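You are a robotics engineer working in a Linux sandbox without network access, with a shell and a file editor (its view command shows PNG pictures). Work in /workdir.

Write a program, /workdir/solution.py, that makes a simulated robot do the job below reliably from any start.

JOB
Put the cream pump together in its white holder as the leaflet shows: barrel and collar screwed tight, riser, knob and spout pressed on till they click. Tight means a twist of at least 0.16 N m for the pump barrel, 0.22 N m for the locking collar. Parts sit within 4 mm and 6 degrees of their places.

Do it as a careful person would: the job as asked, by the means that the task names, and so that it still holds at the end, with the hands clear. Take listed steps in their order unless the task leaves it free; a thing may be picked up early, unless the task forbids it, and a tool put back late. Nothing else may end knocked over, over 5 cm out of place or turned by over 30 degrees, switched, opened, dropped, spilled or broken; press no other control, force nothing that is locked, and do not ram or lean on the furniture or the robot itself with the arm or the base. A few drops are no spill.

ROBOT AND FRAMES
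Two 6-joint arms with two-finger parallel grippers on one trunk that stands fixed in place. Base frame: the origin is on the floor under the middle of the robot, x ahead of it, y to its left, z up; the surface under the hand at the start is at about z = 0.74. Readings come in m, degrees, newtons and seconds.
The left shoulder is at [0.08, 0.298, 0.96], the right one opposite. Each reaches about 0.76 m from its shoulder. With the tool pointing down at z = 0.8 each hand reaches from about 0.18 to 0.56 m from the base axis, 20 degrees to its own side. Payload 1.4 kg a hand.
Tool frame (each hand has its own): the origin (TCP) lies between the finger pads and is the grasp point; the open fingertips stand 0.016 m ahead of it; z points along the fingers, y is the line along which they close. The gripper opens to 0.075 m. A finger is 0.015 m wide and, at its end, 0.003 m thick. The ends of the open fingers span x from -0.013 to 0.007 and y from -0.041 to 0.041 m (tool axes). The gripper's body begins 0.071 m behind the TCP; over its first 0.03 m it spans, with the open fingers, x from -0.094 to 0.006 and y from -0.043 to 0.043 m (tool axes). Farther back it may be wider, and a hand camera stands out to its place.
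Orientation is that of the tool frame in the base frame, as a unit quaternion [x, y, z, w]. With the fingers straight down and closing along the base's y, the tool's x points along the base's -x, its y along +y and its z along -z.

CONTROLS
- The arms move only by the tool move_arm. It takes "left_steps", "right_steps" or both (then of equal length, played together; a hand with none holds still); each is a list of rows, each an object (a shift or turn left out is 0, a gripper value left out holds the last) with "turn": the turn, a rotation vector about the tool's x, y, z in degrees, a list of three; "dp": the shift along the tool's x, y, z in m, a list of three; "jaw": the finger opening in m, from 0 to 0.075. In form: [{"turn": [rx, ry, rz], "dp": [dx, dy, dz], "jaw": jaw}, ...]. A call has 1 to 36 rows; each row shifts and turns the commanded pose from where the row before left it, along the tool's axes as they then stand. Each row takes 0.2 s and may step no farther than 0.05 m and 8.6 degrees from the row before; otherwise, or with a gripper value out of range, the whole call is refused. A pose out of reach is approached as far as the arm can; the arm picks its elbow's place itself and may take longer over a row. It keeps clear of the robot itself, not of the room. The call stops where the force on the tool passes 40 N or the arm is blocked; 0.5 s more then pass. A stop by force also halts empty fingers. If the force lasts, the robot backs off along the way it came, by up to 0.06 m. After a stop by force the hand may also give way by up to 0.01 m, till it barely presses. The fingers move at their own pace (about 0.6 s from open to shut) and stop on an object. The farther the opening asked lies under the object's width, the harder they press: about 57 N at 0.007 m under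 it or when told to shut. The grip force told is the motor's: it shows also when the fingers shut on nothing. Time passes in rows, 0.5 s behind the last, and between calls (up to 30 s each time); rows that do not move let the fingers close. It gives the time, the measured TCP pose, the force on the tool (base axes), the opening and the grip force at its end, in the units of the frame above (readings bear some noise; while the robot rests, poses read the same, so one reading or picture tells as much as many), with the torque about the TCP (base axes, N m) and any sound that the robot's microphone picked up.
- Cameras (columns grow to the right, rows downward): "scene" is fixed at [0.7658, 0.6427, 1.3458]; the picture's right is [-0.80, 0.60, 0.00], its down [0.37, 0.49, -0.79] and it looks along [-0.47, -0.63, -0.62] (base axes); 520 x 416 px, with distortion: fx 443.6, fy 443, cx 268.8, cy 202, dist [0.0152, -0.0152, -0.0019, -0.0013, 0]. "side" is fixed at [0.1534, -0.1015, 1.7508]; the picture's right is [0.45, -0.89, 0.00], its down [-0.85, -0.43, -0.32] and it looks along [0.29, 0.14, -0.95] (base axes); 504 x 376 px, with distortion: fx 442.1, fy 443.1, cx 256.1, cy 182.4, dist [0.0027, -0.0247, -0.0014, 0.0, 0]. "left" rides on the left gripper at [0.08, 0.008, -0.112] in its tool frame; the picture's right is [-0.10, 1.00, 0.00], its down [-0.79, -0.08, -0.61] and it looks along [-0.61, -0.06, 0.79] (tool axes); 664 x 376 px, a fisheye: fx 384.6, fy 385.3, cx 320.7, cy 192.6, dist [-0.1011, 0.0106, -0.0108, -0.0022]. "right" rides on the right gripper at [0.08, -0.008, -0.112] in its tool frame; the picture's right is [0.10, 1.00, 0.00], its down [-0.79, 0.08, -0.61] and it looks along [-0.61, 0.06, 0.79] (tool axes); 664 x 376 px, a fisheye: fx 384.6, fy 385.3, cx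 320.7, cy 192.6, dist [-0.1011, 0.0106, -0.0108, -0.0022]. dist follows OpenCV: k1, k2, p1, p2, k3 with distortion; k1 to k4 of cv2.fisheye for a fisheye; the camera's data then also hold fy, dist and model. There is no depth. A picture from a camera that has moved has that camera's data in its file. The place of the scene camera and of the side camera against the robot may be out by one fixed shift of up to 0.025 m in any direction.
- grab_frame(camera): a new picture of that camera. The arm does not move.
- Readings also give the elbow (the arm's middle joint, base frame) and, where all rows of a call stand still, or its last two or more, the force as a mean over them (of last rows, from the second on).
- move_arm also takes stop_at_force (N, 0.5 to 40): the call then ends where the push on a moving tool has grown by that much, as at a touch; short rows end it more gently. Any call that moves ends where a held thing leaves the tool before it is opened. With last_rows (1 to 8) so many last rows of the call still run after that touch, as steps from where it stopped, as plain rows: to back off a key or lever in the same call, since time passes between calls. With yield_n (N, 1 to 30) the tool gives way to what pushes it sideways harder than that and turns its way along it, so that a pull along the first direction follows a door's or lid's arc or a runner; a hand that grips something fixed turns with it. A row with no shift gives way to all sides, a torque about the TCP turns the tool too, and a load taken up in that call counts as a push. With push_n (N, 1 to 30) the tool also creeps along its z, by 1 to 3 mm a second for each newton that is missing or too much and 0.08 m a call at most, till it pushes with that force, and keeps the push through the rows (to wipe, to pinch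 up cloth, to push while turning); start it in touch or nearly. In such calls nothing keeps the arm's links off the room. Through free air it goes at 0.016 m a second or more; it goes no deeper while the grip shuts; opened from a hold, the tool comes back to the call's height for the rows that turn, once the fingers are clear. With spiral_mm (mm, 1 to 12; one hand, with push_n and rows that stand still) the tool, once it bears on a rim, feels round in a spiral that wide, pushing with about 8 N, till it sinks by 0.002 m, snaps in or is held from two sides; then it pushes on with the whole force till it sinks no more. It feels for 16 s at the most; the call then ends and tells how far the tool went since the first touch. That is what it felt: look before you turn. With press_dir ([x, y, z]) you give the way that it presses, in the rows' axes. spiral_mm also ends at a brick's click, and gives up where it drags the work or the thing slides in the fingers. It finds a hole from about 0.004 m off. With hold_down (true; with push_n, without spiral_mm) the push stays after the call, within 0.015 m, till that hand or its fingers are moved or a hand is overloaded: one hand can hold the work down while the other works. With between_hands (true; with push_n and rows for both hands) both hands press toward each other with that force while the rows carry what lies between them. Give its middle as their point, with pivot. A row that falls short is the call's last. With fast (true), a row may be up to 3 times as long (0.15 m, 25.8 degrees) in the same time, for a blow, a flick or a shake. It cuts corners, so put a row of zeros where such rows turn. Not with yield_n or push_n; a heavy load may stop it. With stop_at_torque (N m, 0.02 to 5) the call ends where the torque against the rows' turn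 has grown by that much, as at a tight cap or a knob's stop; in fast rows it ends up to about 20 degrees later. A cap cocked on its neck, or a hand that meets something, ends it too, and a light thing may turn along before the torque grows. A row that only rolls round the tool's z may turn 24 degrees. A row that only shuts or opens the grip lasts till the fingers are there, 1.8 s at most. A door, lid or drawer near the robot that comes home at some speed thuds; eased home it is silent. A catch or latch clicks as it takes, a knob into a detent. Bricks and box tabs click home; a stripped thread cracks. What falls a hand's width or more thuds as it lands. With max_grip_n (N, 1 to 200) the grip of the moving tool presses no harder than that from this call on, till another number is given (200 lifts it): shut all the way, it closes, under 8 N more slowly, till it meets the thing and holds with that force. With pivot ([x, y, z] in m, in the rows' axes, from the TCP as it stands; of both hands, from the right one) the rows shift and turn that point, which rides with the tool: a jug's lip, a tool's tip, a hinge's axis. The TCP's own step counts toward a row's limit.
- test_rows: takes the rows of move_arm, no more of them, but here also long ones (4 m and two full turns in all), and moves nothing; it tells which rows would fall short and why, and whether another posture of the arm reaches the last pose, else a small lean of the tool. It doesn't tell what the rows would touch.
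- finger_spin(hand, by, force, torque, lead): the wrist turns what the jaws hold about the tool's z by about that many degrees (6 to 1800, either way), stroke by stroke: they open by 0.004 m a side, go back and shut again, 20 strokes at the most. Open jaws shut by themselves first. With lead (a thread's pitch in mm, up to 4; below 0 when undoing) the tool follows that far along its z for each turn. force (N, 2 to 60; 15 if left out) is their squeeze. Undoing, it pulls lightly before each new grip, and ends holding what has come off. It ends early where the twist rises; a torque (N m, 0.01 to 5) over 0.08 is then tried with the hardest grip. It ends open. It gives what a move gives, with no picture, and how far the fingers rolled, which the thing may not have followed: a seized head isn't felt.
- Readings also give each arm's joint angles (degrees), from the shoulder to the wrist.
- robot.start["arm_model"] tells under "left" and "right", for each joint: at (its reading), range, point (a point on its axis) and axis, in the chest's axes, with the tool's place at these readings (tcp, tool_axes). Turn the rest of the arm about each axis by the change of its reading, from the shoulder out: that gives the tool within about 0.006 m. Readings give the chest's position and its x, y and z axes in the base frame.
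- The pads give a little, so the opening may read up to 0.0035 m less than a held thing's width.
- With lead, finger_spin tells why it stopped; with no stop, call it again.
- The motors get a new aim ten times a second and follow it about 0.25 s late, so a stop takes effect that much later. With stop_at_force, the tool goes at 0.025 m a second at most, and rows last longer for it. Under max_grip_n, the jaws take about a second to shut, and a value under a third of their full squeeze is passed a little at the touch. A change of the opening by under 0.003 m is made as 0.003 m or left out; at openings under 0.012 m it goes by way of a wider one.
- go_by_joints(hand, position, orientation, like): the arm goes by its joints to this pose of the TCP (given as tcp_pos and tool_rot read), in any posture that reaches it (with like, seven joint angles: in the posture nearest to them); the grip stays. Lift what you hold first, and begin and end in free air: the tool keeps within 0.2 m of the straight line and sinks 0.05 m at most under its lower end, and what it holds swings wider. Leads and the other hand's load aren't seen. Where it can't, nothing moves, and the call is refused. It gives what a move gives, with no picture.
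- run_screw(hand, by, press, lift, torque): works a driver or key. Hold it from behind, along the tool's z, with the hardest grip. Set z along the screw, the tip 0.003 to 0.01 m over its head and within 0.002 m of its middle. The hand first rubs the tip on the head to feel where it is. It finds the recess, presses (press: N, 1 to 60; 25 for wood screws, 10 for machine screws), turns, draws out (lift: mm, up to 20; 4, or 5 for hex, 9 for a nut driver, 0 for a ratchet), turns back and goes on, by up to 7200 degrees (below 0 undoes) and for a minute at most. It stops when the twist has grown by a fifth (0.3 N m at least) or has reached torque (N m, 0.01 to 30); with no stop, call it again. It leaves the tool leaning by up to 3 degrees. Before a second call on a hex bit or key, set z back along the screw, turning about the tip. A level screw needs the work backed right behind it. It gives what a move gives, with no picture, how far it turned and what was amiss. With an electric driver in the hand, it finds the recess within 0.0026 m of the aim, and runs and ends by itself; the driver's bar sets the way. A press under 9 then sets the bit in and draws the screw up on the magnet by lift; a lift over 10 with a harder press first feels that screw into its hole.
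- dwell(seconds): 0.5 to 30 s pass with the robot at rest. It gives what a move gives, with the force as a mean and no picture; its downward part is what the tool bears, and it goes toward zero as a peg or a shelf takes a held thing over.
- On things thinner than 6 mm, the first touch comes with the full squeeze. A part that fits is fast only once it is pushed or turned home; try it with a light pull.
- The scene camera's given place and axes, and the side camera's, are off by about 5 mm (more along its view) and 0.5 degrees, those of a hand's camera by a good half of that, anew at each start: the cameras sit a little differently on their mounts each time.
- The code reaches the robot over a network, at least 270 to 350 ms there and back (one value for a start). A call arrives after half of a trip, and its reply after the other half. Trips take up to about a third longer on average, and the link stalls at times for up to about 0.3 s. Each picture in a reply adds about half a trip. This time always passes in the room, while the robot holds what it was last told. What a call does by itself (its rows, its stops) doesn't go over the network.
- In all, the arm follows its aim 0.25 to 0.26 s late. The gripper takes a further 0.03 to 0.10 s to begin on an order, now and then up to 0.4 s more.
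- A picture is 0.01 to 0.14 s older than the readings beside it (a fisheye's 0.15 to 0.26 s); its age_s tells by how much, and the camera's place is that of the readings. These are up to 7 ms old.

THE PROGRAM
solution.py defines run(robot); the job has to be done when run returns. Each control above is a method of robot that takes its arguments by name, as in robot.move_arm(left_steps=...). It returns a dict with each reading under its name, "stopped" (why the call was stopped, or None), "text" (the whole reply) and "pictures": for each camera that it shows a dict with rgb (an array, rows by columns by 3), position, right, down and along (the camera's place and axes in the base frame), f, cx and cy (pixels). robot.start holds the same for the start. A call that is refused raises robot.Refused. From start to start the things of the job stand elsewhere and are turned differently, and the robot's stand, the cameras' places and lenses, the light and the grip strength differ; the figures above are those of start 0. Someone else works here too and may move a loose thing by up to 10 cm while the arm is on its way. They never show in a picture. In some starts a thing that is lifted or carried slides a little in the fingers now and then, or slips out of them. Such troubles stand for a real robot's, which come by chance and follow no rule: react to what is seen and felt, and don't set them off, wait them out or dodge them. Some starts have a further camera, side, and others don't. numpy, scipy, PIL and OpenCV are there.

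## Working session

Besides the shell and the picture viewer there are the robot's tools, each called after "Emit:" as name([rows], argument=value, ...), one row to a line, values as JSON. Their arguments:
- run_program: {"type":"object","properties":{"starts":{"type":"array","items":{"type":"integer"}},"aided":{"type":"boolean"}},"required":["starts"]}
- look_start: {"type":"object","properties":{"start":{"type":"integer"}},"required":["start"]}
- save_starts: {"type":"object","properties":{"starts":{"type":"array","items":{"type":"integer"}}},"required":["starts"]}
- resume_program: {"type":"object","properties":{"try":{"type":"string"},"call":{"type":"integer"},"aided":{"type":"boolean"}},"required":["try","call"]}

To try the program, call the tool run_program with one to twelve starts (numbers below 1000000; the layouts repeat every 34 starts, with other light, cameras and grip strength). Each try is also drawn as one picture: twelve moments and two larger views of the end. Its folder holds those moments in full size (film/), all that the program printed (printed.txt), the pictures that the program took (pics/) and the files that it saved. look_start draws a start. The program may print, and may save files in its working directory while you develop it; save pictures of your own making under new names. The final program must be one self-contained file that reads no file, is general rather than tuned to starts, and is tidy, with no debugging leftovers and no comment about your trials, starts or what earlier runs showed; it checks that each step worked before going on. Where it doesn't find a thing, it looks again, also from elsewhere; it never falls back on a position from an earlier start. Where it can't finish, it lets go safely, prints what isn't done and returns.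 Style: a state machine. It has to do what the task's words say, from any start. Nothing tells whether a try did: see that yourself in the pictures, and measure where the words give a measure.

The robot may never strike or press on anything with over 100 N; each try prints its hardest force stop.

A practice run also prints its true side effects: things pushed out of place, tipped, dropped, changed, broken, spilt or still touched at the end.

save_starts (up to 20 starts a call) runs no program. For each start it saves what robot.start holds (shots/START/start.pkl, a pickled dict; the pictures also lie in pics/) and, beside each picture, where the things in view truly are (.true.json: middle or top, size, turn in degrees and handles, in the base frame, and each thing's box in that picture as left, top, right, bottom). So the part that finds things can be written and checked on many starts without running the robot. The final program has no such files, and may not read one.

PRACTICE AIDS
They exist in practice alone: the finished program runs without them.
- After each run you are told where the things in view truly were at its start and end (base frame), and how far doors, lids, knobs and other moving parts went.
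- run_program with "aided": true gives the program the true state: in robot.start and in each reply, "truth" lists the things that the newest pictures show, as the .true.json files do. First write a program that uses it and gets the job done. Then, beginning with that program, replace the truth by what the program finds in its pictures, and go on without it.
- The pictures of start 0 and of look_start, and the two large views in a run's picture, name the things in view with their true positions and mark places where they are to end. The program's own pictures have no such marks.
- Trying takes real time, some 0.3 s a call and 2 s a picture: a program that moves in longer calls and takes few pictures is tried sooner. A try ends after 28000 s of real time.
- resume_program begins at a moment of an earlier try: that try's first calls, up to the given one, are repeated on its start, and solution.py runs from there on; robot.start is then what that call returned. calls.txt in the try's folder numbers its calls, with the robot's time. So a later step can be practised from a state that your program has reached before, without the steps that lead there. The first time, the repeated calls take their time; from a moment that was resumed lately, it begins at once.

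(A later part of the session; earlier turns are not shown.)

```bash
cd /workdir && cat src/60_search.py src/50_arm.py
```

```text
# ---------------------------------------------------------------------------------------------
# Finding things whose places aren't known, in several views from above.
# ---------------------------------------------------------------------------------------------

UPRIGHT, INVERTED = np.eye(4), turned(EY, np.pi)
ON_SIDE = [turned(EX, 90 * DEG), turned(EX, -90 * DEG)]


def lying(angle=90):
    return turned(EY, angle * DEG)


# How each shape can rest, first as it stands in the pump.
ATTITUDES = {
    HOLDER: [UPRIGHT], LEAFLET: [UPRIGHT], BALL: [UPRIGHT],
    BODY: [UPRIGHT, *ON_SIDE, INVERTED], COVER: [UPRIGHT, INVERTED],
    BARREL: [UPRIGHT, lying(), INVERTED], RISER: [UPRIGHT, lying()], SPRING: [UPRIGHT, lying()],
    PLUNGER: [UPRIGHT, lying(96.5)], COLLAR: [UPRIGHT, INVERTED, lying()],
    KNOB: [UPRIGHT, INVERTED, lying(77)], SPOUT: [UPRIGHT, lying(), lying(-90)],
}
COVERING = LEAFLET, CHEST, SCREWS, *GRIPS       # nothing is sought on these
BENCH = np.moveaxis(np.mgrid[0.15:0.83:4 * MM, -0.66:0.6:4 * MM], 0, -1)


def ground_seen(view, spots):
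    """Where points of the table fall in a view, and whether the robot leaves them in sight."""
    points = carry(inverse(view.camera.pose()), np.dstack([spots, np.full(spots.shape[:2], TABLE)]))
    pixels = view.picture.project(points)
    visible = view.picture.shows(pixels) & (length(points) < 0.55)
    visible[visible] = ~hidden_by(view.robot, np.zeros(3), points[visible])
    return pixels, visible


def find_boards(views):
    """The rough poses of the two blue boards, the left one first."""
    votes = np.zeros(BENCH.shape[:2], np.float32)
    for view in views:
        pixels, visible = ground_seen(view, BENCH)
        red, _, blue = np.moveaxis(sample(view.picture.rgb, pixels).astype(float), -1, 0)
        votes += visible * np.where(blue > 1.4 * red + 10, 1, -0.5)
    votes, boards = np.clip(votes, -0.5, 1), []
    around = np.moveaxis(np.mgrid[-40:41, -40:41, 0:1], 0, -1)[:, :, 0] * 4 * MM
    turns = [turned(EZ, yaw * DEG) for yaw in range(-180, 0, 3)]
    stencils = [np.float32(PLATE.distance(around @ turn[:3, :3] - 4 * MM * EZ) < 0) for turn in turns]
    for _ in range(2):
        scores = np.array([cv2.filter2D(votes, -1, stencil / stencil.sum()) for stencil in stencils])
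        turn, *spot = np.unravel_index(scores.argmax(), scores.shape)
        if scores.max() > 0.3:
            boards.append(shifted(*BENCH[tuple(spot)], TABLE + 8 * MM) @ turns[turn])
            votes[length(BENCH - BENCH[tuple(spot)]) < 0.14] = -0.5
    return sorted(boards, key=lambda board: -board[1, 3])


class Chart:
    """A view laid flat on the table. For each of several directions it tells where an edge runs
    that no known thing accounts for (above 0), and where none does (below 0)."""
    CELL, SIZE, DIRECTIONS = 2 * MM, 440, 8

    def __init__(self, view):
        self.view, self.eye = view, view.camera.pose()[:3, 3]
        ticks = (np.arange(self.SIZE // 2) * 2 + 0.5 - self.SIZE / 2) * self.CELL
        pixels, visible = ground_seen(view, self.eye[:2] + np.dstack(np.meshgrid(ticks, ticks, indexing="ij")))
        self.seen = cv2.resize(cv2.erode(np.float32(visible), None, borderValue=0), None, fx=2, fy=2)
        self.open = self.seen.copy()
        smooth = cv2.GaussianBlur(view.picture.rgb.astype(np.float32), (0, 0), 0.8)
        flat = sample(smooth, cv2.resize(np.float32(pixels), None, fx=4, fy=4))
        down, right = (cv2.Scharr(flat, -1, dx, 1 - dx, scale=1 / 32) for dx in (0, 1))
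        dd, dr, rr = (cv2.blur(cv2.transform(a * b, np.full((1, 3), 1 / 3)), (3, 3))
                      for a, b in ((down, down), (down, right), (right, right)))
        faint, layers = 0.8 + 2 * view.picture.slopes[2], []
        for angle in np.arange(self.DIRECTIONS) * np.pi / self.DIRECTIONS:
            cos, sin = float(np.cos(angle)), float(np.sin(angle))
            along = abs(dd * cos ** 2 + dr * (2 * cos * sin) + rr * sin ** 2)
            strength = np.maximum(np.sqrt(abs(dd + rr - along)) - 1.2 * np.sqrt(along), 0) ** 2
            merit = cv2.dilate(strength / (strength + 2 * faint ** 2), np.ones((5, 5)))
            merit = cv2.resize(merit, None, fx=0.5, fy=0.5, interpolation=cv2.INTER_AREA)
            usual = cv2.blur(merit * self.open, (19, 19)) / (cv2.blur(self.open, (19, 19)) + 0.01)
            layers.append((merit - np.maximum(usual, 0.3)) * self.open)
        self.layers = np.array(layers)
        dd, dr, rr = (cv2.blur(product, (3, 3)) for product in (dd, dr, rr))
        crossed = np.maximum(0.45 * (dd + rr) - 0.55 * np.hypot(dd - rr, 2 * dr), 0)
        glitter = crossed / (crossed + 2 * faint ** 2) * (flat[..., 2] < 1.4 * flat[..., 0] + 10)
        self.glitter = cv2.resize(glitter, None, fx=0.5, fy=0.5, interpolation=cv2.INTER_AREA) * self.open

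    def cells(self, x, y, z):
        east, north, up = np.float32(self.eye)
        scale = np.float32((up - TABLE) / self.CELL) / np.maximum(up - z, np.float32(0.01))
        row, column = (np.clip(offset * scale + (self.SIZE + 1) / 2, 0, self.SIZE - 1).astype(np.int32)
                       for offset in (x - east, y - north))
        return row, column

    def account_for(self, shape, place):
        """Takes a known thing's edges out, and all that it hides unless things may lie on it."""
        kept = np.ones(self.open.shape, np.float32)
        for solid in shape.solids if shape in COVERING else ():
            cells = np.stack(self.cells(*carry(place, solid.skin(3 * shape.step)).T)[::-1], 1)
            cv2.fillConvexPoly(kept, cv2.convexHull(cells), 0)
        self.glitter *= cv2.erode(kept, None)
        points = carry(place, shape.outline(carry(inverse(place), self.eye)).points)
        for row, column in zip(*self.cells(*points.T)):
            cv2.circle(kept, (int(column), int(row)), 1 + round(shape.step / 2 / self.CELL), 0, -1)
        self.layers *= kept
        self.open *= kept

    def sparkle(self):
        """A ball mirrors the room, so it has edges in all directions, and there are none round it."""
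        distance = np.hypot(*np.mgrid[-10:11, -10:11]) * self.CELL
        within, near, around = (np.float32(zone / zone.sum()) for zone in
                                (distance < 5.5 * MM, distance < 14 * MM, abs(distance - 15 * MM) < 4.5 * MM))
        edges = np.maximum(self.layers.max(0), 0)
        return cv2.filter2D(self.glitter, -1, within - near) - 0.6 * cv2.filter2D(edges, -1, around)

    def evidence(self, shape, attitude, yaws, centres):
        """For each of these centres near one another, and each yaw, the sum along the outline."""
        sight = self.eye - centres.mean(0)
        ring = sketches(shape, attitude, min(round(angle_between(sight, EZ) / (12 * DEG)), 4))
        rows = ring[np.rint((heading(sight) - yaws) / (2 * np.pi) * len(ring)).astype(int) % len(ring)]
        turns = Rotation.from_rotvec(yaws[:, None] * EZ).as_matrix().transpose(0, 2, 1)
        points, ways = rows[..., :3] @ turns, rows[..., 3:6] @ turns
        rays = sight - points
        flat = ways[..., :2] - rays[..., :2] * ways[..., 2:] / rays[..., 2:]
        layer = np.rint(np.arctan2(flat[..., 1], flat[..., 0]) / np.pi * self.DIRECTIONS).astype(np.int32)
        row, column = self.cells(*(np.float32(centres[:, axis, None, None]) + np.float32(points[..., axis])
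                                   for axis in range(3)))
        found = self.layers.take((layer % self.DIRECTIONS * self.SIZE + row) * self.SIZE + column)
        return np.einsum("cyp,yp->cy", found, np.float32(rows[..., 6] * np.minimum(length(flat), 1)))


def resting(shape, attitude):
    """The pose of a shape that rests on z = 0 with its centre over the origin."""
    place = ATTITUDES[shape][attitude] @ shifted(*-shape.centre)
    return shifted(z=-carry(place, shape.skin)[:, 2].min()) @ place


@lru_cache(maxsize=None)
def sketches(shape, attitude, lean):
    """Some points of the outline with their directions and weights, as seen from all round."""
    place, ring = ATTITUDES[shape][attitude] @ shifted(*-shape.centre), []
    for azimuth in range(0, 360, 20 if lean else 360):
        eye = carry(turned(EZ, azimuth * DEG) @ turned(EY, lean * 12 * DEG), 0.35 * EZ)
        outline = shape.outline(carry(inverse(place), eye))
        ways = outline.ways @ place[:3, :3].T
        weights = np.cumsum(np.where(outline.outer, 1, 0.5) * length(np.cross(ways, unit(eye))))
        count = int(np.clip(shape.radius / (1.5 * MM), 16, 80))
        chosen = np.searchsorted(weights, (np.arange(count) + 0.5) / count * weights[-1])
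        ring.append(np.c_[carry(place, outline.points[chosen]), ways[chosen],
                          np.full(count, weights[-1] / count * shape.step / (8 * MM))])
    return np.array(ring)


def oddness(picture, centre):
    """How unlike all round it the colours are where a ball should be."""
    grid = np.moveaxis(np.mgrid[-15:16, -15:16, 0:1], 0, -1)[:, :, 0] * MM
    colours = sample(picture.rgb, picture.project(centre + carry(swing(EZ, unit(centre)), grid))).astype(float)
    within, around = colours[length(grid) < 6 * MM], colours[abs(length(grid) - 12 * MM) < 3 * MM]
    unlike = np.percentile(((within[:, None] - around) ** 2).mean(-1), 12, axis=1)
    return (unlike / (unlike + (0.08 * around.mean() + 2) ** 2)).mean()


def same_place(shape, one, other):
    near = length(carry(one, shape.centre) - carry(other, shape.centre)) < 0.01
    axes = [] if shape is BALL else [2] if shape in SYMMETRIC else [0, 2]
    return near and all(one[:3, axis] @ other[:3, axis] > 0.8 for axis in axes)


class Search:
    """Finds things in kept views, one after the other. What is found can't mislead any more."""

    def __init__(self, world, views):
        self.world, self.views = world, views
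        self.charts = [Chart(view) for view in views]
        self.floor, self.free = np.full(BENCH.shape[:2], TABLE), np.ones(BENCH.shape[:2], bool)
        for piece in [(CHEST, np.eye(4)), *world.pieces()]:
            self.account_for(*piece)

    def account_for(self, shape, place):
        for chart in self.charts:
            chart.account_for(shape, place)
        tops = Terrain([(shape, place)], widest=1).floors(BENCH)[..., 0]
        if shape in COVERING:
            self.free &= tops < TABLE + MM
        elif shape in (BOARD, HOLDER):
            self.floor = np.maximum(self.floor, tops)
        if shape is HOLDER:
            self.free &= abs(BENCH[..., 1] - place[1, 3]) < WORKPLACE

    def busy(self, reach):
        """The free spots that have unexplained edges near them in a good part of their views."""
        edges, seen_from, size = 0, 0, (1 + 2 * int(reach / Chart.CELL),) * 2
        for chart in self.charts:
            cells = chart.cells(BENCH[..., 0], BENCH[..., 1], self.floor + 5 * MM)
            near = cv2.blur(np.maximum(chart.layers.max(0), 0), size)[cells]
            edges, seen_from = edges + np.minimum(near / 0.1, 1), seen_from + cv2.blur(chart.open, size)[cells]
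        return self.free & (edges > 0.45 * seen_from + 0.2)

    def candidates(self, shape, attitude, busy):
        """The likeliest poses of a shape that rests in this attitude, with their scores."""
        place = resting(shape, attitude)
        reach = length(carry(place, shape.skin)[:, :2]).max()
        steps = 1 if shape in SYMMETRIC and abs(place[2, 2]) > 0.99 else int(np.clip(reach / (1.4 * MM), 12, 120))
        yaws = np.arange(steps) * 2 * np.pi / steps
        if shape in (HOLDER, LEAFLET):      # both face the robot
            yaws = yaws[abs(yaws - 1.5 * np.pi) < 30 * DEG]
            busy = busy & (BENCH[..., 0] > 0.2 + reach)
        floor = cv2.blur(np.minimum(self.floor, TABLE + 8 * MM), (1 + 2 * int(reach / (8 * MM)),) * 2)
        spots = np.dstack([BENCH, floor])[busy]
        centres, scores = spots + carry(place, shape.centre), np.zeros((len(spots), len(yaws)), np.float32)
        tiles = np.argwhere(busy) // 20 @ (1000, 1)
        for tile in (tiles == number for number in np.unique(tiles)):
            for chart in self.charts:
                if shape is LEAFLET or chart.open[chart.cells(*centres[tile].T)].any():
                    scores[tile] += chart.evidence(shape, attitude, yaws, centres[tile])
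        found = []
        while len(found) < 6 and scores.max(initial=0) > 0:
            spot, yaw = np.unravel_index(scores.argmax(), scores.shape)
            found.append((scores.max(), shifted(*spots[spot]) @ turned(EZ, yaws[yaw]) @ place))
            near = length(spots - spots[spot]) < max(0.012, 0.4 * reach)
            scores[np.ix_(near, np.cos(yaws - yaws[yaw]) > 0)] = 0
        return found

    def outline_places(self, shape):
        busy = self.busy(np.clip(0.6 * shape.radius, 0.008, 0.04))
        found = [entry for attitude in range(len(ATTITUDES[shape])) for entry in self.candidates(shape, attitude, busy)]
        found.sort(key=lambda entry: -entry[0])
        return [place for score, place in found[:8] if score > 0.45 * found[0][0]]

    def sparkling_places(self):
        scores, seen_from, places = 0, 1, []
        for chart in self.charts:
            cells = chart.cells(BENCH[..., 0], BENCH[..., 1], self.floor + 8 * MM)
            visible = cv2.erode(chart.seen, np.ones((5, 5)))
            scores, seen_from = scores + (chart.sparkle() * visible)[cells], seen_from + visible[cells]
        scores = scores / seen_from * self.free
        for _ in range(16):
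            spot = np.unravel_index(scores.argmax(), scores.shape)
            places.append(shifted(*BENCH[spot], self.floor[spot]))
            scores[length(BENCH - BENCH[spot]) < 0.012] = 0
        return places

    def sights(self, thing, place):
        """Supposes that the thing has about this pose, and gives the views to test that in."""
        thing.reset(None, place)
        edge = thing.shape in GRIPS and np.ptp(self.floor[length(BENCH - thing.centre()[:2]) < thing.shape.radius]) > 0
        tilt = 5 if edge else 0.05 if thing.shape is HOLDER else 0.5
        thing.doubt((tilt, tilt, 3), (2, 2, 2 if edge else 0.7))
        return [(view, thing) for view in self.views if view.shows(thing)]

    def merit(self, thing, place):
        """How much better than by chance the views agree with this pose."""
        sights = self.sights(thing, place)
        fits = self.world.fit(sights, 0) if sights else []
        support, expected = sum(fit.support for fit in fits), sum(fit.expected for fit in fits)
        if thing.shape is not BALL:
            return (support - 0.3 * expected) / np.sqrt(expected + 10)
        odd = sum(fit.support * oddness(view.picture, carry(fit.relative, BALL.centre))
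                  for (view, _), fit in zip(sights, fits) if fit.expected > 2)
        return 10 * (odd / (expected + 1) - 0.14)

    def best_place(self, thing, hints):
        """The likeliest pose of a thing, after its merit. Poses that proved wrong twice are left out."""
        places = self.sparkling_places() if thing.shape is BALL else self.outline_places(thing.shape)
        drift = np.mean([chart.view.camera.pose()[:2, 3] - chart.eye[:2] for chart in self.charts], 0)
        places = [place for place in [*hints, *(shifted(*drift) @ place for place in places)]
                  if sum(same_place(thing.shape, place, old) for old in thing.missed_at) < 2]
        return max(((self.merit(thing, place), place) for place in places), key=lambda entry: entry[0], default=(0, None))

    def accept(self, thing, place):
        sights, thing.known = self.sights(thing, place), True
        if thing.shape is LEAFLET:          # too rough a model to correct the cameras by
            fit, (view, _) = max(zip(self.world.fit(sights, 0), sights), key=lambda entry: entry[0].support)
            thing.reset(None, view.camera.pose() @ fit.relative)
        else:
            self.world.match(sights, 0)
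        self.account_for(thing.shape, thing.pose())
        if thing.name in FITTINGS:
            self.account_for(FITTINGS[thing.name], thing.pose())

    def confirm(self, thing):
        """Takes the thing for known if it is still where it was."""
        place = thing.pose()
        if self.merit(thing, place) > 1.5:
            self.accept(thing, place)

    def find(self, things, hints=()):
        """Finds things that may be taken for each other, the clearest first."""
        things = [thing for thing in things if not thing.known]
        while things:
            (merit, place), thing = max(((self.best_place(thing, hints), thing) for thing in things),
                                        key=lambda entry: entry[0][0])
            things.remove(thing)
            if merit > 0:
                self.accept(thing, place)


SEARCH_ORDER = (["leaflet"], ["holder"], ["riser"], ["spout"], ["body"], ["cover"], ["collar"], ["knob"],
                ["barrel"], ["spring", "plunger"], ["first ball"], ["second ball"])
RESTS = {"riser": shifted(0, 0.05, 0), "spout": shifted(0.075, 0.075, 0.016)}      # on the right board


def place_views(world, views):
    """Finds the boards, and corrects the cameras' poses by them and by what else stands fixed."""
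    places = find_boards(views)
    for name, place in zip(("left board", "right board"), places if len(places) == 2 else ()):
        board = world.things[name]
        if not (board.known and same_place(BOARD, board.pose(), place)):
            board.reset(None, place)
            board.doubt((0.02, 0.02, 5), (15, 15, 0.05))
            board.known = True
    anchors = [thing for thing in world.known() if thing.shape in (BOARD, HOLDER)]

    def amount(view):
        return sum(len(seen_outline(view.picture, thing.shape, seen(view.camera, thing), view.robot)) for thing in anchors)

    for view in sorted(views, key=amount, reverse=True):
        sights = [(view, thing) for thing in anchors if view.shows(thing)]
        if sights:
            world.match(sights, view.wobble())


def take_stock(world, views):
    """Finds all that is loose or unknown in these kept views."""
    loose = [thing for thing in world.loose() if thing.known]
    for thing in loose:
        thing.known = False
    place_views(world, views)
    search, board = Search(world, views), world.things["right board"]
    for thing in loose:
        search.confirm(thing)
    for names in SEARCH_ORDER:
        hints = [board.pose() @ RESTS[name] for name in names if name in RESTS and board.known]
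        search.find([world.things[name] for name in names], hints)
# ---------------------------------------------------------------------------------------------
# Moving an arm.
# ---------------------------------------------------------------------------------------------

class Setback(Exception):
    """Something did not go as planned, and the step has to be tried anew."""


OPEN, SHUT = 0.075, 0.0


def joint_line(start, end, step=5 * DEG):
    count = 1 + int(abs(end - start).max() / step)
    return np.linspace(start, end, count + 1)[1:]


class Arm:
    def __init__(self, robot, world, hand):
        self.robot, self.world, self.hand, self.name = robot, world, hand, hand.name
        self.command, self.reply = hand.reading, robot.start
        self.halted = self.clicked = False
        self.partner = self.load = self.grasp = self.origin = None
        self.parking = np.array([45 * hand.side, -12, 108, 66, 0, 0]) * DEG

    def call(self, control, **arguments):
        reply = self.reply = getattr(self.robot, control)(**arguments)
        for name, hand in self.world.hands.items():
            turn = Rotation.from_quat(reply[name + "_tool_rot"]).as_matrix()
            hand.arrive(pose(turn, reply[name + "_tcp_pos"]), reply[name + "_finger_gap"])
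        self.halted = bool(reply["stopped"]) or "out of reach" in reply["text"]
        if self.halted:
            self.command = self.hand.reading
        self.clicked |= "snap" in str(reply.get("heard"))
        if self.load and self.hand.gap < 5 * MM:
            thing, self.load = self.load, None
            thing.lose()
            raise Setback(f"the {thing.name} slipped out of the fingers")

    def force(self):
        return np.array(self.reply[self.name + "_force"])

    def torque_about(self, point):
        """The torque with which the tool turns clockwise about an upright through this point."""
        lever = self.hand.pose()[:3, 3] - point
        return (self.reply[self.name + "_wrist_torque"] + np.cross(lever, self.force()))[2]

    def tool_for(self, place):
        """The tool pose that brings the held thing to this pose."""
        return place @ inverse(self.load.local)

    def play(self, commands, step=0.04, jaw=None, rest=0, **options):
        """Sends the command through these poses. Tells whether it was halted on the way."""
        rows = []
        for goal in commands:
            whole = to_twist(inverse(self.command) @ goal)
            count = 1 + int(max(length(whole[:3]) / (8 * DEG), length(whole[3:]) / step))
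            for remaining in range(count, 0, -1):
                twist = to_twist(inverse(self.command) @ goal) / remaining
                self.command = self.command @ from_twist(twist)
                rows.append({"turn": (twist[:3] / DEG).tolist(), "dp": twist[3:].tolist()})
        rows += [{"turn": [0, 0, 0], "dp": [0, 0, 0]} for _ in range(rest)]
        if jaw is not None:
            rows[0]["jaw"] = float(np.clip(jaw, SHUT, OPEN))
        for first in range(0, len(rows), 36):
            options[self.name + "_steps"] = rows[first:first + 36]
            self.call("move_arm", **options)
            if self.halted:
                break
        return self.halted

    def strain(self):
        """How far the tool is held off its command, in base axes. The arm acts like a spring."""
        return self.hand.reading[:3, 3] - self.command[:3, 3]

    def trim(self, share=0.6):
        """In free air, takes what the tool is off its command for an error of the joints."""
        self.command = blend(self.command, self.hand.reading, share)

    def posture_for(self, tool):
        posture = self.hand.kinematics.solve(tool)
        if self.hand.leeway(posture) < 0:
            raise Setback(f"out of the {self.name} arm's reach")
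        return posture

    def glide(self, *tools, **options):
        """Moves through these true poses in straight lines."""
        return self.play([self.hand.reading_at(self.posture_for(tool)) for tool in tools], **options)

    def push(self, *shifts, **options):
        """Shifts the command from where it stands to each of these offsets in turn."""
        return self.play([shifted(*shift) @ self.command for shift in shifts], **options)

    def settle(self, tool, within=0.6 * MM, point=(0, 0, 0), tries=5):
        """Glides through free air till this point of the tool is there; height matters less."""
        for _ in range(tries):
            miss = (carry(tool, point) - carry(self.hand.pose(), point)) * (1, 1, 0.4)
            turn = to_twist(inverse(self.hand.pose()) @ tool)[:3]
            if length(miss) < within and length(turn) < 0.7 * DEG:
                break
            if self.glide(tool, step=0.015) or length(self.strain()) > 8 * MM:
                raise Setback(f"the {self.name} hand met something")
            self.trim()

    def jaws(self, gap, **options):
        self.play([self.command], jaw=gap, **options)
        return self.hand.gap

    def ease(self):
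        """Stops pressing."""
        if length(self.strain()) > 2 * MM:
            self.play([self.hand.reading], step=5 * MM)

    def release(self, support):
        """Leaves the held thing on another or on the table, and lifts the hand clear."""
        self.ease()
        self.load.attach(support)
        self.load = None
        self.jaws(self.hand.gap + 0.011)
        self.follow(self.way_up(self.hand.posture())[1:3])

    def back_off(self):
        """Lifts the empty hand out from among things."""
        self.ease()
        way = self.way_up(self.hand.posture())
        if len(way) > 1 and self.world.terrain().room(self.hand, way[:1], self.hand.gap) < 5 * MM:
            self.follow(way[1:3])

    def way_up(self, posture):
        """Postures above this one, 20 mm apart, with the tool leaning out where it has to."""
        kinematics, way = self.hand.kinematics, [posture]
        leans = [turned((np.sin(posture[0]), -np.cos(posture[0]), 0), lean * DEG) for lean in range(25)]
        while len(way) < 13:
            tool = shifted(z=0.02) @ kinematics.forward(way[-1])
            postures = kinematics.solve(np.array([about(tool[:3, 3], lean) @ tool for lean in leans]))
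            fine = self.hand.leeway(postures) > min(3 * DEG, self.hand.leeway(way[-1]))
            if not fine.any() or tool[2, 3] > 1.08:
                break
            way.append(postures[fine.argmax()])
        return np.array(way)

    def route(self, goal, jaw=None):
        """Two lists of postures that lead to the goal: up, and then across and down while the
        fingers go to `jaw`. None if all ways are blocked."""
        terrain = self.world.terrain([self.load], self.world.other(self.hand))
        load, gap = self.load and (self.load.shape, self.load.local), self.hand.gap
        gaps = [gap] if jaw is None or abs(jaw - gap) < 3 * MM else np.linspace(gap, jaw, 3)

        def room(postures, openings):
            return np.min([terrain.room(self.hand, postures, opening, load) for opening in openings], 0)

        def passable(way, openings):
            rooms = room(way, openings)
            return np.flatnonzero(np.minimum.accumulate(rooms) >= min(rooms[0], 0) - 2 * MM)

        up, down = self.way_up(self.hand.posture()), self.way_up(goal)
        pairs = sorted(itertools.product(passable(up, gaps[:1]), passable(down, gaps)), key=sum)
        leaving, arriving = room(up, gaps), room(down, gaps)
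        for need, (rise, fall) in itertools.product((12 * MM, 5 * MM, 0), pairs):
            if (min(leaving[rise], arriving[fall]) >= need
                    and room(joint_line(up[rise], down[fall], 2 * DEG), gaps).min() >= need):
                first = int(np.argmax(np.minimum.accumulate(leaving[rise::-1])[::-1] >= need))
                way = [*up[1:rise + 1], *joint_line(up[rise], down[fall]), *down[:fall][::-1]]
                return way[:first * (len(gaps) > 1)], way[first * (len(gaps) > 1):]
        return None

    def go(self, goal, jaw=None):
        """Goes to a posture through free air, if there is a way."""
        route = self.route(goal, jaw)
        if route:
            if route[0]:
                self.follow(route[0])
            self.follow(route[1], jaw=jaw)
            if jaw is not None and abs(self.hand.gap - jaw) > 6 * MM:
                self.jaws(jaw)
        return route is not None

    def travel(self, goal, jaw=None):
        """Goes to a posture, after the other arm has made way if it must."""
        if not self.go(goal, jaw):
            self.partner.park()
            if not self.go(goal, jaw):
                raise Setback(f"no free way for the {self.name} arm")

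    def follow(self, postures, **options):
        if self.play([self.hand.reading_at(posture) for posture in postures], rest=2, **options):
            raise Setback(f"the {self.name} arm was stopped")
        self.trim(0.8)

    def above(self, tool, gap, need):
        """The lowest posture over this pose at which the empty hand has that much room."""
        way = self.way_up(self.posture_for(tool))
        roomy = self.world.terrain().room(self.hand, way, gap) > need
        return way[roomy.argmax() if roomy.any() else -1]

    def parked(self):
        return bool(abs(self.hand.posture() - self.parking).max() < 5 * DEG)

    def park(self):
        if not self.parked():
            self.go(self.parking)

    def picture(self):
        data = self.robot.grab_frame(camera=self.name)["pictures"][self.name]
        self.hand.arrive(camera_pose(data) @ inverse(self.hand.mount), self.hand.gap)
        return Picture(data, self.hand.gap)
```

```bash
cd /workdir && cat src/30_belief.py src/55_grasp.py src/68_plan.py
```

```text
# ---------------------------------------------------------------------------------------------
# What the robot believes: a tree of uncertain frames under one Kalman filter.
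# ---------------------------------------------------------------------------------------------

def spread(turn, shift):
    """Standard deviations of a twist, from degrees and millimetres (one value or three each)."""
    return np.r_[np.broadcast_to(turn, 3) * DEG, np.broadcast_to(shift, 3) * MM]


def seen(origin, target):
    return inverse(origin.pose()) @ target.pose()


class Belief:
    def __init__(self):
        self.covariance = np.zeros((0, 0))
        self.members = []

    def enrol(self, member, deviations):
        size = len(self.covariance)
        self.covariance = np.pad(self.covariance, (0, len(deviations)))
        self.covariance[size:, size:] = np.diag(np.square(deviations))
        self.members.append(member)
        return slice(size, size + len(deviations))

    def dismiss(self, count):
        """Forgets the members that came last."""
        del self.members[len(self.members) - count:]
        size = self.members[-1].part.stop
        self.covariance = self.covariance[:size, :size].copy()

    def rewrite(self, part, rows, noise):
        """Makes a part of the state a linear function of the old state, plus noise."""
        self.covariance[part] = rows @ self.covariance
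        self.covariance[:, part] = self.covariance @ rows.T
        self.covariance[part, part] += noise

    def rows(self, part):
        return np.eye(part.stop - part.start, len(self.covariance), part.start)

    @staticmethod
    def between(origin, target):
        """The pose of one frame in another, and how it depends on the state."""
        relative = seen(origin, target)
        return relative, target.jacobian() - adjoint(inverse(relative)) @ origin.jacobian()

    def constrain(self, rows, deviation):
        """Takes in that these functions of the state are right to within `deviation`."""
        cross = self.covariance @ rows.T
        self.covariance -= cross @ np.linalg.solve(rows @ cross + deviation ** 2 * np.eye(len(rows)), cross.T)

    def observe(self, pairs, fits, slack, wobble):
        """Takes in fits of one frame's pose in another. `slack` is the covariance of what the fits
        may be wrong by, and `wobble` one of the state that is added if they come as a surprise."""
        information = block_diag(*(fit.information for fit in fits))
        rows = np.vstack([self.between(*pair)[1] for pair in pairs])

        def misses():
            return np.concatenate([to_twist(inverse(seen(*pair)) @ fit.relative)
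                                   for pair, fit in zip(pairs, fits)])

        for scale in (0, 1, 4, 16):
            cross = (self.covariance + scale * wobble) @ rows.T
            gain = np.linalg.solve(np.eye(len(rows)) + information @ (rows @ cross + slack), information)
            if misses() @ gain @ misses() < 10 + 1.5 * len(rows):
                break
        moved = np.zeros(len(cross))
        for _ in range(2):
            step = cross @ gain @ (misses() + rows @ moved) - moved
            moved += step
            for member in self.members:
                member.nudge(step[member.part])
        shrink = cross @ gain @ cross.T
        self.covariance += scale * wobble - (shrink + shrink.T) / 2


class Frame:
    def __init__(self, belief, parent, local, deviations):
        self.belief, self.parent, self.local = belief, parent, local
        self.part = belief.enrol(self, deviations)

    def pose(self):
        return self.parent.pose() @ self.local if self.parent else self.local

    def jacobian(self):
        rows = self.belief.rows(self.part)
        return rows + adjoint(inverse(self.local)) @ self.parent.jacobian() if self.parent else rows

    def nudge(self, step):
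        self.local = self.local @ from_twist(step)

    def reset(self, parent, local):
        """Puts the frame somewhere new and forgets what was known of it."""
        self.parent, self.local = parent, local
        self.belief.rewrite(self.part, 0 * self.belief.rows(self.part), 0)

    def attach(self, parent):
        """Hands the frame over to another parent where it stands."""
        local, rows = (self.belief.between(parent, self) if parent
                       else (self.pose(), self.jacobian()))
        self.parent, self.local = parent, local
        self.belief.rewrite(self.part, rows, 0)

    def turn_axes(self, turn):
        self.local = self.local @ turn
        self.belief.rewrite(self.part, adjoint(inverse(turn)) @ self.belief.rows(self.part), 0)

    def unseen_move(self, deviations, pivot):
        """The covariance of a move told in the axes of `pivot`, a pose in the base frame."""
        rates = self.belief.rows(self.part).T @ adjoint(inverse(self.pose()) @ pivot) * deviations
        return rates @ rates.T

    def loosen(self, deviations, pivot):
        self.belief.covariance += self.unseen_move(deviations, pivot)


class Thing(Frame):
    def __init__(self, belief, name, shape):
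        super().__init__(belief, None, np.eye(4), np.zeros(6))
        self.name, self.shape, self.known, self.missed_at = name, shape, False, []

    def lose(self):
        """It isn't where it was believed to be."""
        self.missed_at.append(self.pose())
        self.reset(None, self.pose())
        self.known = False

    def centre(self):
        return carry(self.pose(), self.shape.centre)

    def landmarks(self):
        return carry(self.pose(), self.shape.skin[::1 + len(self.shape.skin) // 30])

    def doubt(self, turn, shift):
        """Allows for a move about the thing's centre (degrees and millimetres, base axes)."""
        self.loosen(spread(turn, shift), shifted(*self.centre()))

    def straighten(self):
        """Turns the axes of a round thing about its own z so that x is level."""
        place = self.pose()
        if self.shape is BALL:
            self.turn_axes(about(BALL.centre, pose(place[:3, :3].T)))
        elif self.shape in SYMMETRIC:
            self.turn_axes(turned(EZ, np.arctan2(-place[2, 0], place[2, 1])))

    def held(self):
        return isinstance(self.parent, Hand)

    def height_doubt(self):
        return np.sqrt(np.diag(self.belief.covariance)[self.part][5])

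    def wobble(self):
        """A small move that may have come about unseen."""
        if self.held():
            return self.unseen_move(spread((0.5, 1.5, 0.5), (0.7, 0.1, 0.7)), self.parent.pose())
        return self.unseen_move(spread((0.3, 0.3, 1), (1, 1, 0.3)) * (self.shape is not HOLDER), shifted(*self.centre()))


# The arm: swing about the upright, shoulder, elbow, wrist pitch, wrist yaw and roll.
SHOULDER_OUT, UPPER_ARM, FOREARM, WRIST = 0.02, 0.264, np.hypot(0.06, 0.245), 0.0741
AXES = (2, 1, 1, 1, 0, 2)
ELBOW_BEND = np.arctan2(0.06, 0.245)
TOOL = np.array([0.044, 0, 0.1663])
LOWEST = np.array([-148, -88, 14, -85, -85, -118]) * DEG
HIGHEST = np.array([148, 118, 175, 85, 85, 118]) * DEG
STIFFNESS = np.array([6, 6, 8, 1.2, 0.4, 0.2]) / DEG       # N m per radian


class Kinematics:
    def __init__(self, base):
        self.base = base

    def links(self, joints):
        """A frame on the axis of each joint, turned with it, and last the tool's."""
        shifts = [0, EX * SHOULDER_OUT, EZ * UPPER_ARM, (-0.06, 0, 0.245), EZ * WRIST, 0]
        frames = [self.base]
        for axis, shift, angle in zip(AXES, shifts, np.moveaxis(joints, -1, 0)):
            step, i, j = np.tile(np.eye(4), angle.shape + (1, 1)), (axis + 1) % 3, (axis + 2) % 3
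            step[..., i, i] = step[..., j, j] = np.cos(angle)
            step[..., j, i], step[..., i, j], step[..., :3, 3] = np.sin(angle), -np.sin(angle), shift
            frames.append(frames[-1] @ step)
        return frames[1:] + [frames[-1] @ pose(shift=TOOL)]

    def forward(self, joints):
        return self.links(joints)[-1]

    def rates(self, joints):
        """The tool's twist for a turn of each joint."""
        *frames, tool = self.links(joints)
        frames = inverse(tool) @ np.array(frames)
        axes = frames[range(6), :3, AXES]
        return np.c_[axes, np.cross(frames[:, :3, 3], axes)].T

    def solve(self, tools, too_far=np.nan):
        """Joint angles for one tool pose or an array of them. `too_far` stands for the elbow's bend
        where there is none."""
        tools = inverse(self.base) @ tools
        turn = tools[..., :3, :3]
        x, y, z = np.moveaxis(tools[..., :3, 3] - turn @ TOOL, -1, 0)
        swung = np.arctan2(y, x)
        cos, sin = np.cos(swung)[..., None], np.sin(swung)[..., None]
        outward = cos * turn[..., 0, :] + sin * turn[..., 1, :]
        sideways = cos * turn[..., 1, :] - sin * turn[..., 0, :]
        pitch = np.arctan2(outward[..., 2], turn[..., 2, 2]) % (2 * np.pi)
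        out = np.hypot(x, y) - SHOULDER_OUT - WRIST * np.sin(pitch)
        up = z - WRIST * np.cos(pitch)
        bend = (out ** 2 + up ** 2 - UPPER_ARM ** 2 - FOREARM ** 2) / (2 * UPPER_ARM * FOREARM)
        bend = np.where(abs(bend) < 1, np.arccos(np.clip(bend, -1, 1)), too_far)
        shoulder = np.arctan2(out, up) - np.arctan2(FOREARM * np.sin(bend),
                                                    UPPER_ARM + FOREARM * np.cos(bend))
        elbow = bend + ELBOW_BEND
        return np.stack([swung, shoulder, elbow, pitch - shoulder - elbow,
                         -np.arcsin(np.clip(sideways[..., 2], -1, 1)),
                         np.arctan2(sideways[..., 0], sideways[..., 1])], -1)


# ---------------------------------------------------------------------------------------------
# Choosing grasps and viewpoints.
# ---------------------------------------------------------------------------------------------

@dataclass(frozen=True)
class Grip:
    """A place to hold a part by (millimetres): round about its z, or flat across its y."""
    point: tuple
    width: float
    cost: float = 0
    round: bool = True


GRIPS = {
    BODY: (Grip((RISER_X, 0, 33), 31.8, 0.3), Grip((8, 0, 16), 36, round=False)),
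    BALL: (Grip((0, 0, 7), 14),),
    BARREL: (Grip((0, 0, 70), 41.2), Grip((0, 0, 50), 41.2, 0.1), Grip((0, 0, 25), 41.2, 1.5)),
    RISER: (Grip((0, 0, 94), 22), Grip((0, 0, 65), 22, 0.1), Grip((0, 0, 35), 22, 1.5)),
    SPRING: (Grip((0, 0, 45), 24), Grip((0, 0, 32), 24, 0.3), Grip((0, 0, 14), 24, 1.5)),
    PLUNGER: (Grip((0, 0, 53), 13.9), Grip((0, 0, 40), 13.9, 0.3), Grip((0, 0, 7), 25.6, 1.5)),
    COVER: (Grip((3, 0, 8), 56.2, round=False), Grip((-25, 0, 8), 56.2, 0.5, False),
            Grip((30, 0, 8), 56.2, 0.5, False)),
    COLLAR: (Grip((0, 0, 12), 49.5),),
    KNOB: (Grip((0, 0, 18), 35.3),),
    SPOUT: (Grip((0, 0, 17), 24.4),),
}
SYMMETRIC = BALL, BARREL, RISER, SPRING, PLUNGER, COLLAR, KNOB
FINGERTIP = 16 * MM
TURNS = 24          # so many grasps in a row differ only by a turn about a round part's z


@dataclass
class Grasp:
    tool: np.ndarray        # in the part's axes
    point: np.ndarray
    width: float
    cost: float
    round: bool

    @property
    def opening(self):
        return min(self.width + 0.012, OPEN)


@lru_cache
def grasps_of(shape):
    grasps, down = [], turned(EY, np.pi)
    depths = {11: 0, 7.5: 0.2, 4.5: 0.6} if shape is not BALL else {4.5: 0, 2.5: 0.5}
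    for grip, depth, pitch in itertools.product(GRIPS[shape], depths, range(-170, 181, 10)):
        point = np.array(grip.point) * MM
        lean = down @ turned(EY, pitch * DEG) @ shifted(z=depth * MM - FINGERTIP)
        grasps += [Grasp(shifted(*point) @ turned(EZ, azimuth * DEG) @ lean, point, grip.width * MM,
                         grip.cost + depths[depth], grip.round)
                   for azimuth in range(0, 360, 360 // TURNS if grip.round else 180)]
    return grasps


def rate_grasps(hand, grasps, place, terrain, lift):
    """The cost of each grasp on a part at this pose, where the hand comes and goes from above."""
    tools = place @ np.array([grasp.tool for grasp in grasps])
    postures = hand.kinematics.solve(tools)
    leeway = np.minimum(hand.leeway(postures), hand.leeway(hand.kinematics.solve(shifted(z=lift) @ tools)))
    tilt, slope = np.arccos(np.clip(-tools[:, 2, 2], -1, 1)), abs(tools[:, 2, 1])
    fine = (leeway > 3 * DEG) & (tilt < 85 * DEG) & (slope < 0.4)
    room, openings = np.full(len(grasps), -1.0), np.array([grasp.opening for grasp in grasps])
    for opening in np.unique(openings[fine]):
        group = fine & (openings == opening)
        room[group] = terrain.room(hand, postures[group], opening)
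    shaky = 3 * np.exp((30 - postures[:, 2] / DEG) / 10)       # a stretched arm is hard to steer
    cost = ((tilt / (55 * DEG)) ** 2 + 8 * slope ** 2 + 2 * np.exp(-leeway / (10 * DEG)) + shaky
            + 1.5 * np.exp(-np.maximum(room, -3 * MM) / (2 * MM)) + [grasp.cost / 2 for grasp in grasps])
    return np.where(room > -1.5 * MM, cost, np.inf)


@lru_cache
def camera_rosette():
    """Directions to look along, each with the ways that the camera may be turned on it."""
    sights = np.array([turned(EZ, azimuth * DEG) @ turned(EY, elevation * DEG) @ pose(np.c_[-EY, -EZ, EX])
                       for azimuth in range(0, 360, 15) for elevation in (12, 22, 35, 50, 65, 85)])
    turns = np.array([turned(EZ, spin * DEG) @ turned(EY, aside * DEG) @ turned(EX, -above * DEG)
                      for spin in range(-180, 180, 30) for aside, above in ((0, 3), (0, 14), (-25, 12), (25, 12))])
    return (sights[:, None] @ turns).reshape(-1, 4, 4), sights[:, :3, 2].repeat(len(turns), 0)


def hidden_by(pieces, eye, points):
    rays = points.reshape(-1, 3) - eye
    depths = [shape.thickness(carry(inverse(place), eye), rays @ place[:3, :3], 0, 1) for shape, place in pieces]
    return (sum(depths, np.zeros(len(rays))) > 0).reshape(points.shape[:-1])


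def viewpoints(world, hand, points, preference, but=(), gap=OPEN):
    """Postures from which a hand's camera sees these points, the best first. `preference` gives
    the cost of looking along each of several directions."""
    centre, reaches = points.mean(0), (0.16, 0.19, 0.23, 0.3)
    cameras, views = (np.concatenate([array] * len(reaches)) for array in camera_rosette())
    distances = np.repeat(reaches, len(views) // len(reaches))
    cameras[:, :3, 3] = centre - views * distances[:, None]
    postures = hand.kinematics.solve(cameras @ inverse(hand.camera.local))
    leeway = hand.leeway(postures)
    cameras, views, distances, postures, leeway = (array[leeway > 4 * DEG] for array in
                                                   (cameras, views, distances, postures, leeway))
    local = (points - cameras[:, None, :3, 3]) @ cameras[:, :3, :3]
    own = [(shape, inverse(hand.camera.pose()) @ place) for shape, place in hand.pieces(gap=gap)[1:4]]
    hidden = ~hand.lens.shows(hand.lens.project(local), 20) | hidden_by(own, np.zeros(3), local)
    cost = (preference(views) + distances / 0.1 + np.exp(-leeway / (8 * DEG))
            + 0.15 * abs(postures - hand.posture()).max(1))
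    order, chosen = np.argsort(cost + 4 * hidden.mean(1)), {}
    other, terrain = world.other(hand).pieces(), world.terrain()
    other_arm, screens = Terrain(other), other + world.pieces(but)
    for group in np.array_split(order, 1 + len(order) // 1000):
        if len(chosen) < 60:
            group = group[other_arm.room(hand, postures[group], gap) > 18 * MM]
            for index in group[terrain.room(hand, postures[group], gap) > 8 * MM]:
                eye = cameras[index, :3, 3]
                if tuple(eye) not in chosen and len(chosen) < 60:
                    unseen = hidden[index] | hidden_by(screens, eye, points)
                    chosen[tuple(eye)] = cost[index] + 4 * unseen.mean(), index
    return [postures[index] for _, index in sorted(chosen.values())]




# ---------------------------------------------------------------------------------------------
# Planning how to bring a part somewhere, if need be by setting it down on the way.
# ---------------------------------------------------------------------------------------------

@dataclass
class Carry:
    """One leg of a part's way: the hand, its grasp, and the part's pose at the end."""
    cost: float
    hand: Hand
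    grasp: Grasp
    goal: np.ndarray
    to_seat: bool


class Planner:
    """A graph whose nodes are poses of one part. Two are linked where one grasp serves in both."""
    LEG = 1.5           # the cost of picking a part up once more

    def __init__(self, world, thing, without=()):
        thing.straighten()
        self.world, self.thing, self.shape = world, thing, thing.shape
        self.hands, self.grasps = list(world.hands.values()), grasps_of(thing.shape)
        self.terrain = world.terrain([thing, *without])
        self.start = self.rate(thing.pose())

    def rate(self, place, lift=0.03):
        """The costs by hand, by grasp, and by the turn about its z that makes no odds to a round part."""
        terrain = Terrain([(self.shape, place)], self.terrain)
        costs = np.array([rate_grasps(hand, self.grasps, place, terrain, lift) for hand in self.hands])
        return costs.reshape(2, -1, TURNS if self.shape in SYMMETRIC else 1)

    def rate_seat(self, step, seat):
        lowest = step.low if step.means == "weight" else 0
        costs = self.rate(seat @ shifted(z=lowest * MM), (step.clear - lowest + 18) * MM)
        if step.means == "screw":
            stroke = (np.isfinite(costs).sum(-1, keepdims=True) - 1) * 360 / TURNS
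            costs = costs + np.where(stroke >= 60, 200 / np.maximum(stroke, 1), np.inf)
        return costs

    def free_spots(self, reach, shunned):
        """Level spots with room for the part, on the table or a board, away from these points."""
        tops, boards = self.terrain.floors(BENCH)[..., 1], [thing for thing in self.world.known() if thing.shape is BOARD]
        span = [thing.centre()[1] for thing in boards]
        usable = (BENCH[..., 0] < 0.6) & (abs(BENCH[..., 1] - np.mean(span)) < np.ptp(span) / 2 + 0.13)
        room = np.max([cv2.distanceTransform(np.uint8(usable & (abs(tops - level) < 2 * MM)), cv2.DIST_L2, 5) * 4 * MM
                       for level in (TABLE, TABLE + 8 * MM)], 0)
        for point in shunned:
            room[length(BENCH - point[:2]) < 0.13] = 0
        scores = np.where(room > reach + 8 * MM, np.minimum(room, reach + 0.05) - 0.2 * abs(BENCH[..., 0] - 0.34), -1)
        spots = []
        while len(spots) < 10 and scores.max() > -1:
            spot = np.unravel_index(scores.argmax(), scores.shape)
            spots.append(np.r_[BENCH[spot], tops[spot]])
            scores[length(BENCH - BENCH[spot]) < 0.09] = -1
        return spots

    def stops(self, attitude, shunned=()):
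        """Poses in this attitude at which the part can be left, each with its costs."""
        place = resting(self.shape, attitude)
        reach = length(carry(place, self.shape.skin)[:, :2]).max()
        yaws = [0] if self.shape in SYMMETRIC and abs(place[2, 2]) > 0.99 else range(0, 360, 45)
        places = [shifted(*spot) @ turned(EZ, yaw * DEG) @ place for spot in self.free_spots(reach, shunned) for yaw in yaws]
        return [(place, self.rate(place)) for place in places]

    def cheapest(self, goals, stops, to_seat):
        """The first leg of the cheapest way to one of the goals."""
        nodes = goals + stops
        costs = np.array([rated.min(-1) for _, rated in nodes])
        costs += np.reshape([length(place[:2, 3] - self.thing.pose()[:2, 3]) for place, _ in nodes], (-1, 1, 1))
        remaining = np.r_[np.zeros(len(goals)), np.full(len(stops), np.inf)]
        for _ in range(3):
            onward = (costs + remaining[:, None, None]).min(0)
            remaining = np.minimum(remaining, (costs + onward).min((1, 2)) + self.LEG)
        totals = self.start.min(-1) + costs + remaining[:, None, None]
        node, hand, kind = np.unravel_index(totals.argmin(), totals.shape)
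        first, last = (self.grasps[kind * rated.shape[-1] + rated[hand, kind].argmin()]
                       for rated in (self.start, nodes[node][1]))
        goal = nodes[node][0] @ last.tool @ inverse(first.tool)
        return Carry(totals.min(), self.hands[hand], first, goal, to_seat and node < len(goals))

    def to_seat(self, step, seat):
        goals, stops = [(seat, self.rate_seat(step, seat))], []
        best = self.cheapest(goals, stops, True)
        if np.isfinite(self.start).any() and np.isfinite(goals[0][1]).any():
            for attitude, place in enumerate(ATTITUDES[self.shape]):
                if best.cost > (5 if attitude == 0 else 11) and place is not INVERTED:
                    stops += self.stops(attitude)
                    best = self.cheapest(goals, stops, True)
        return best

    def aside(self, shunned):
        """The way to any spot away from these points."""
        goals = []
        for attitude in range(len(ATTITUDES[self.shape])) if np.isfinite(self.start).any() else ():
            goals += self.stops(attitude, shunned)
            if goals and (best := self.cheapest(goals, [], False)).cost < 12:
                return best
        return None

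    def in_place(self, step):
        """The hand and the grasp for fastening the part where it stands."""
        costs = self.rate_seat(step, self.thing.pose()).reshape(2, -1)
        if not np.isfinite(costs).any():
            raise Setback(f"no way to grip the {step.part} in the pump")
        hand, grasp = np.unravel_index(costs.argmin(), costs.shape)
        return self.hands[hand], self.grasps[grasp]


def on_holder(world, thing):
    points = carry(seen(world.things["holder"], thing), thing.shape.skin)
    return (abs(points[:, :2]) < (0.064, 0.035)).all(1).any()


def boxed_in(world, thing):
    """Whether the pump will stand in the way of picking this part up when its turn comes."""
    places = {"holder": world.things["holder"].pose()}
    if length(thing.centre() - places["holder"][:3, 3]) > 0.2:
        return False
    for step in itertools.takewhile(lambda step: step.part != thing.name, STEPS):
        places[step.part] = places[step.base] @ step.local
    planner = Planner(world, thing, world.loose())
    planner.terrain = Terrain([(SHAPES[name], place) for name, place in places.items()], planner.terrain)
    return planner.rate(thing.pose()).min() > max(planner.start.min() + 1.5, 4)


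def choose_carry(world, step, seat):
    """The thing to pick up next for this step, and its way: the part, or what is in its way."""
    part = world.things[step.part]
    others = [thing for thing in world.loose() if thing.known and thing is not part]
    shunned = [world.things["holder"].centre(), part.centre()]
    for thing in others:
        if on_holder(world, thing) or boxed_in(world, thing):
            if way := Planner(world, thing).aside(shunned):
                return thing, way
    direct = Planner(world, part).to_seat(step, seat)
    if direct.cost > 16:
        for thing in sorted(others, key=lambda thing: length(shunned - thing.centre()).min())[:4]:
            if Planner(world, part, [thing]).to_seat(step, seat).cost < direct.cost - 4:
                if way := Planner(world, thing).aside(shunned):
                    return thing, way
    if direct.cost == np.inf or any(on_holder(world, thing) for thing in others):
        raise Setback(f"no way to bring the {step.part}")
    return part, direct
```

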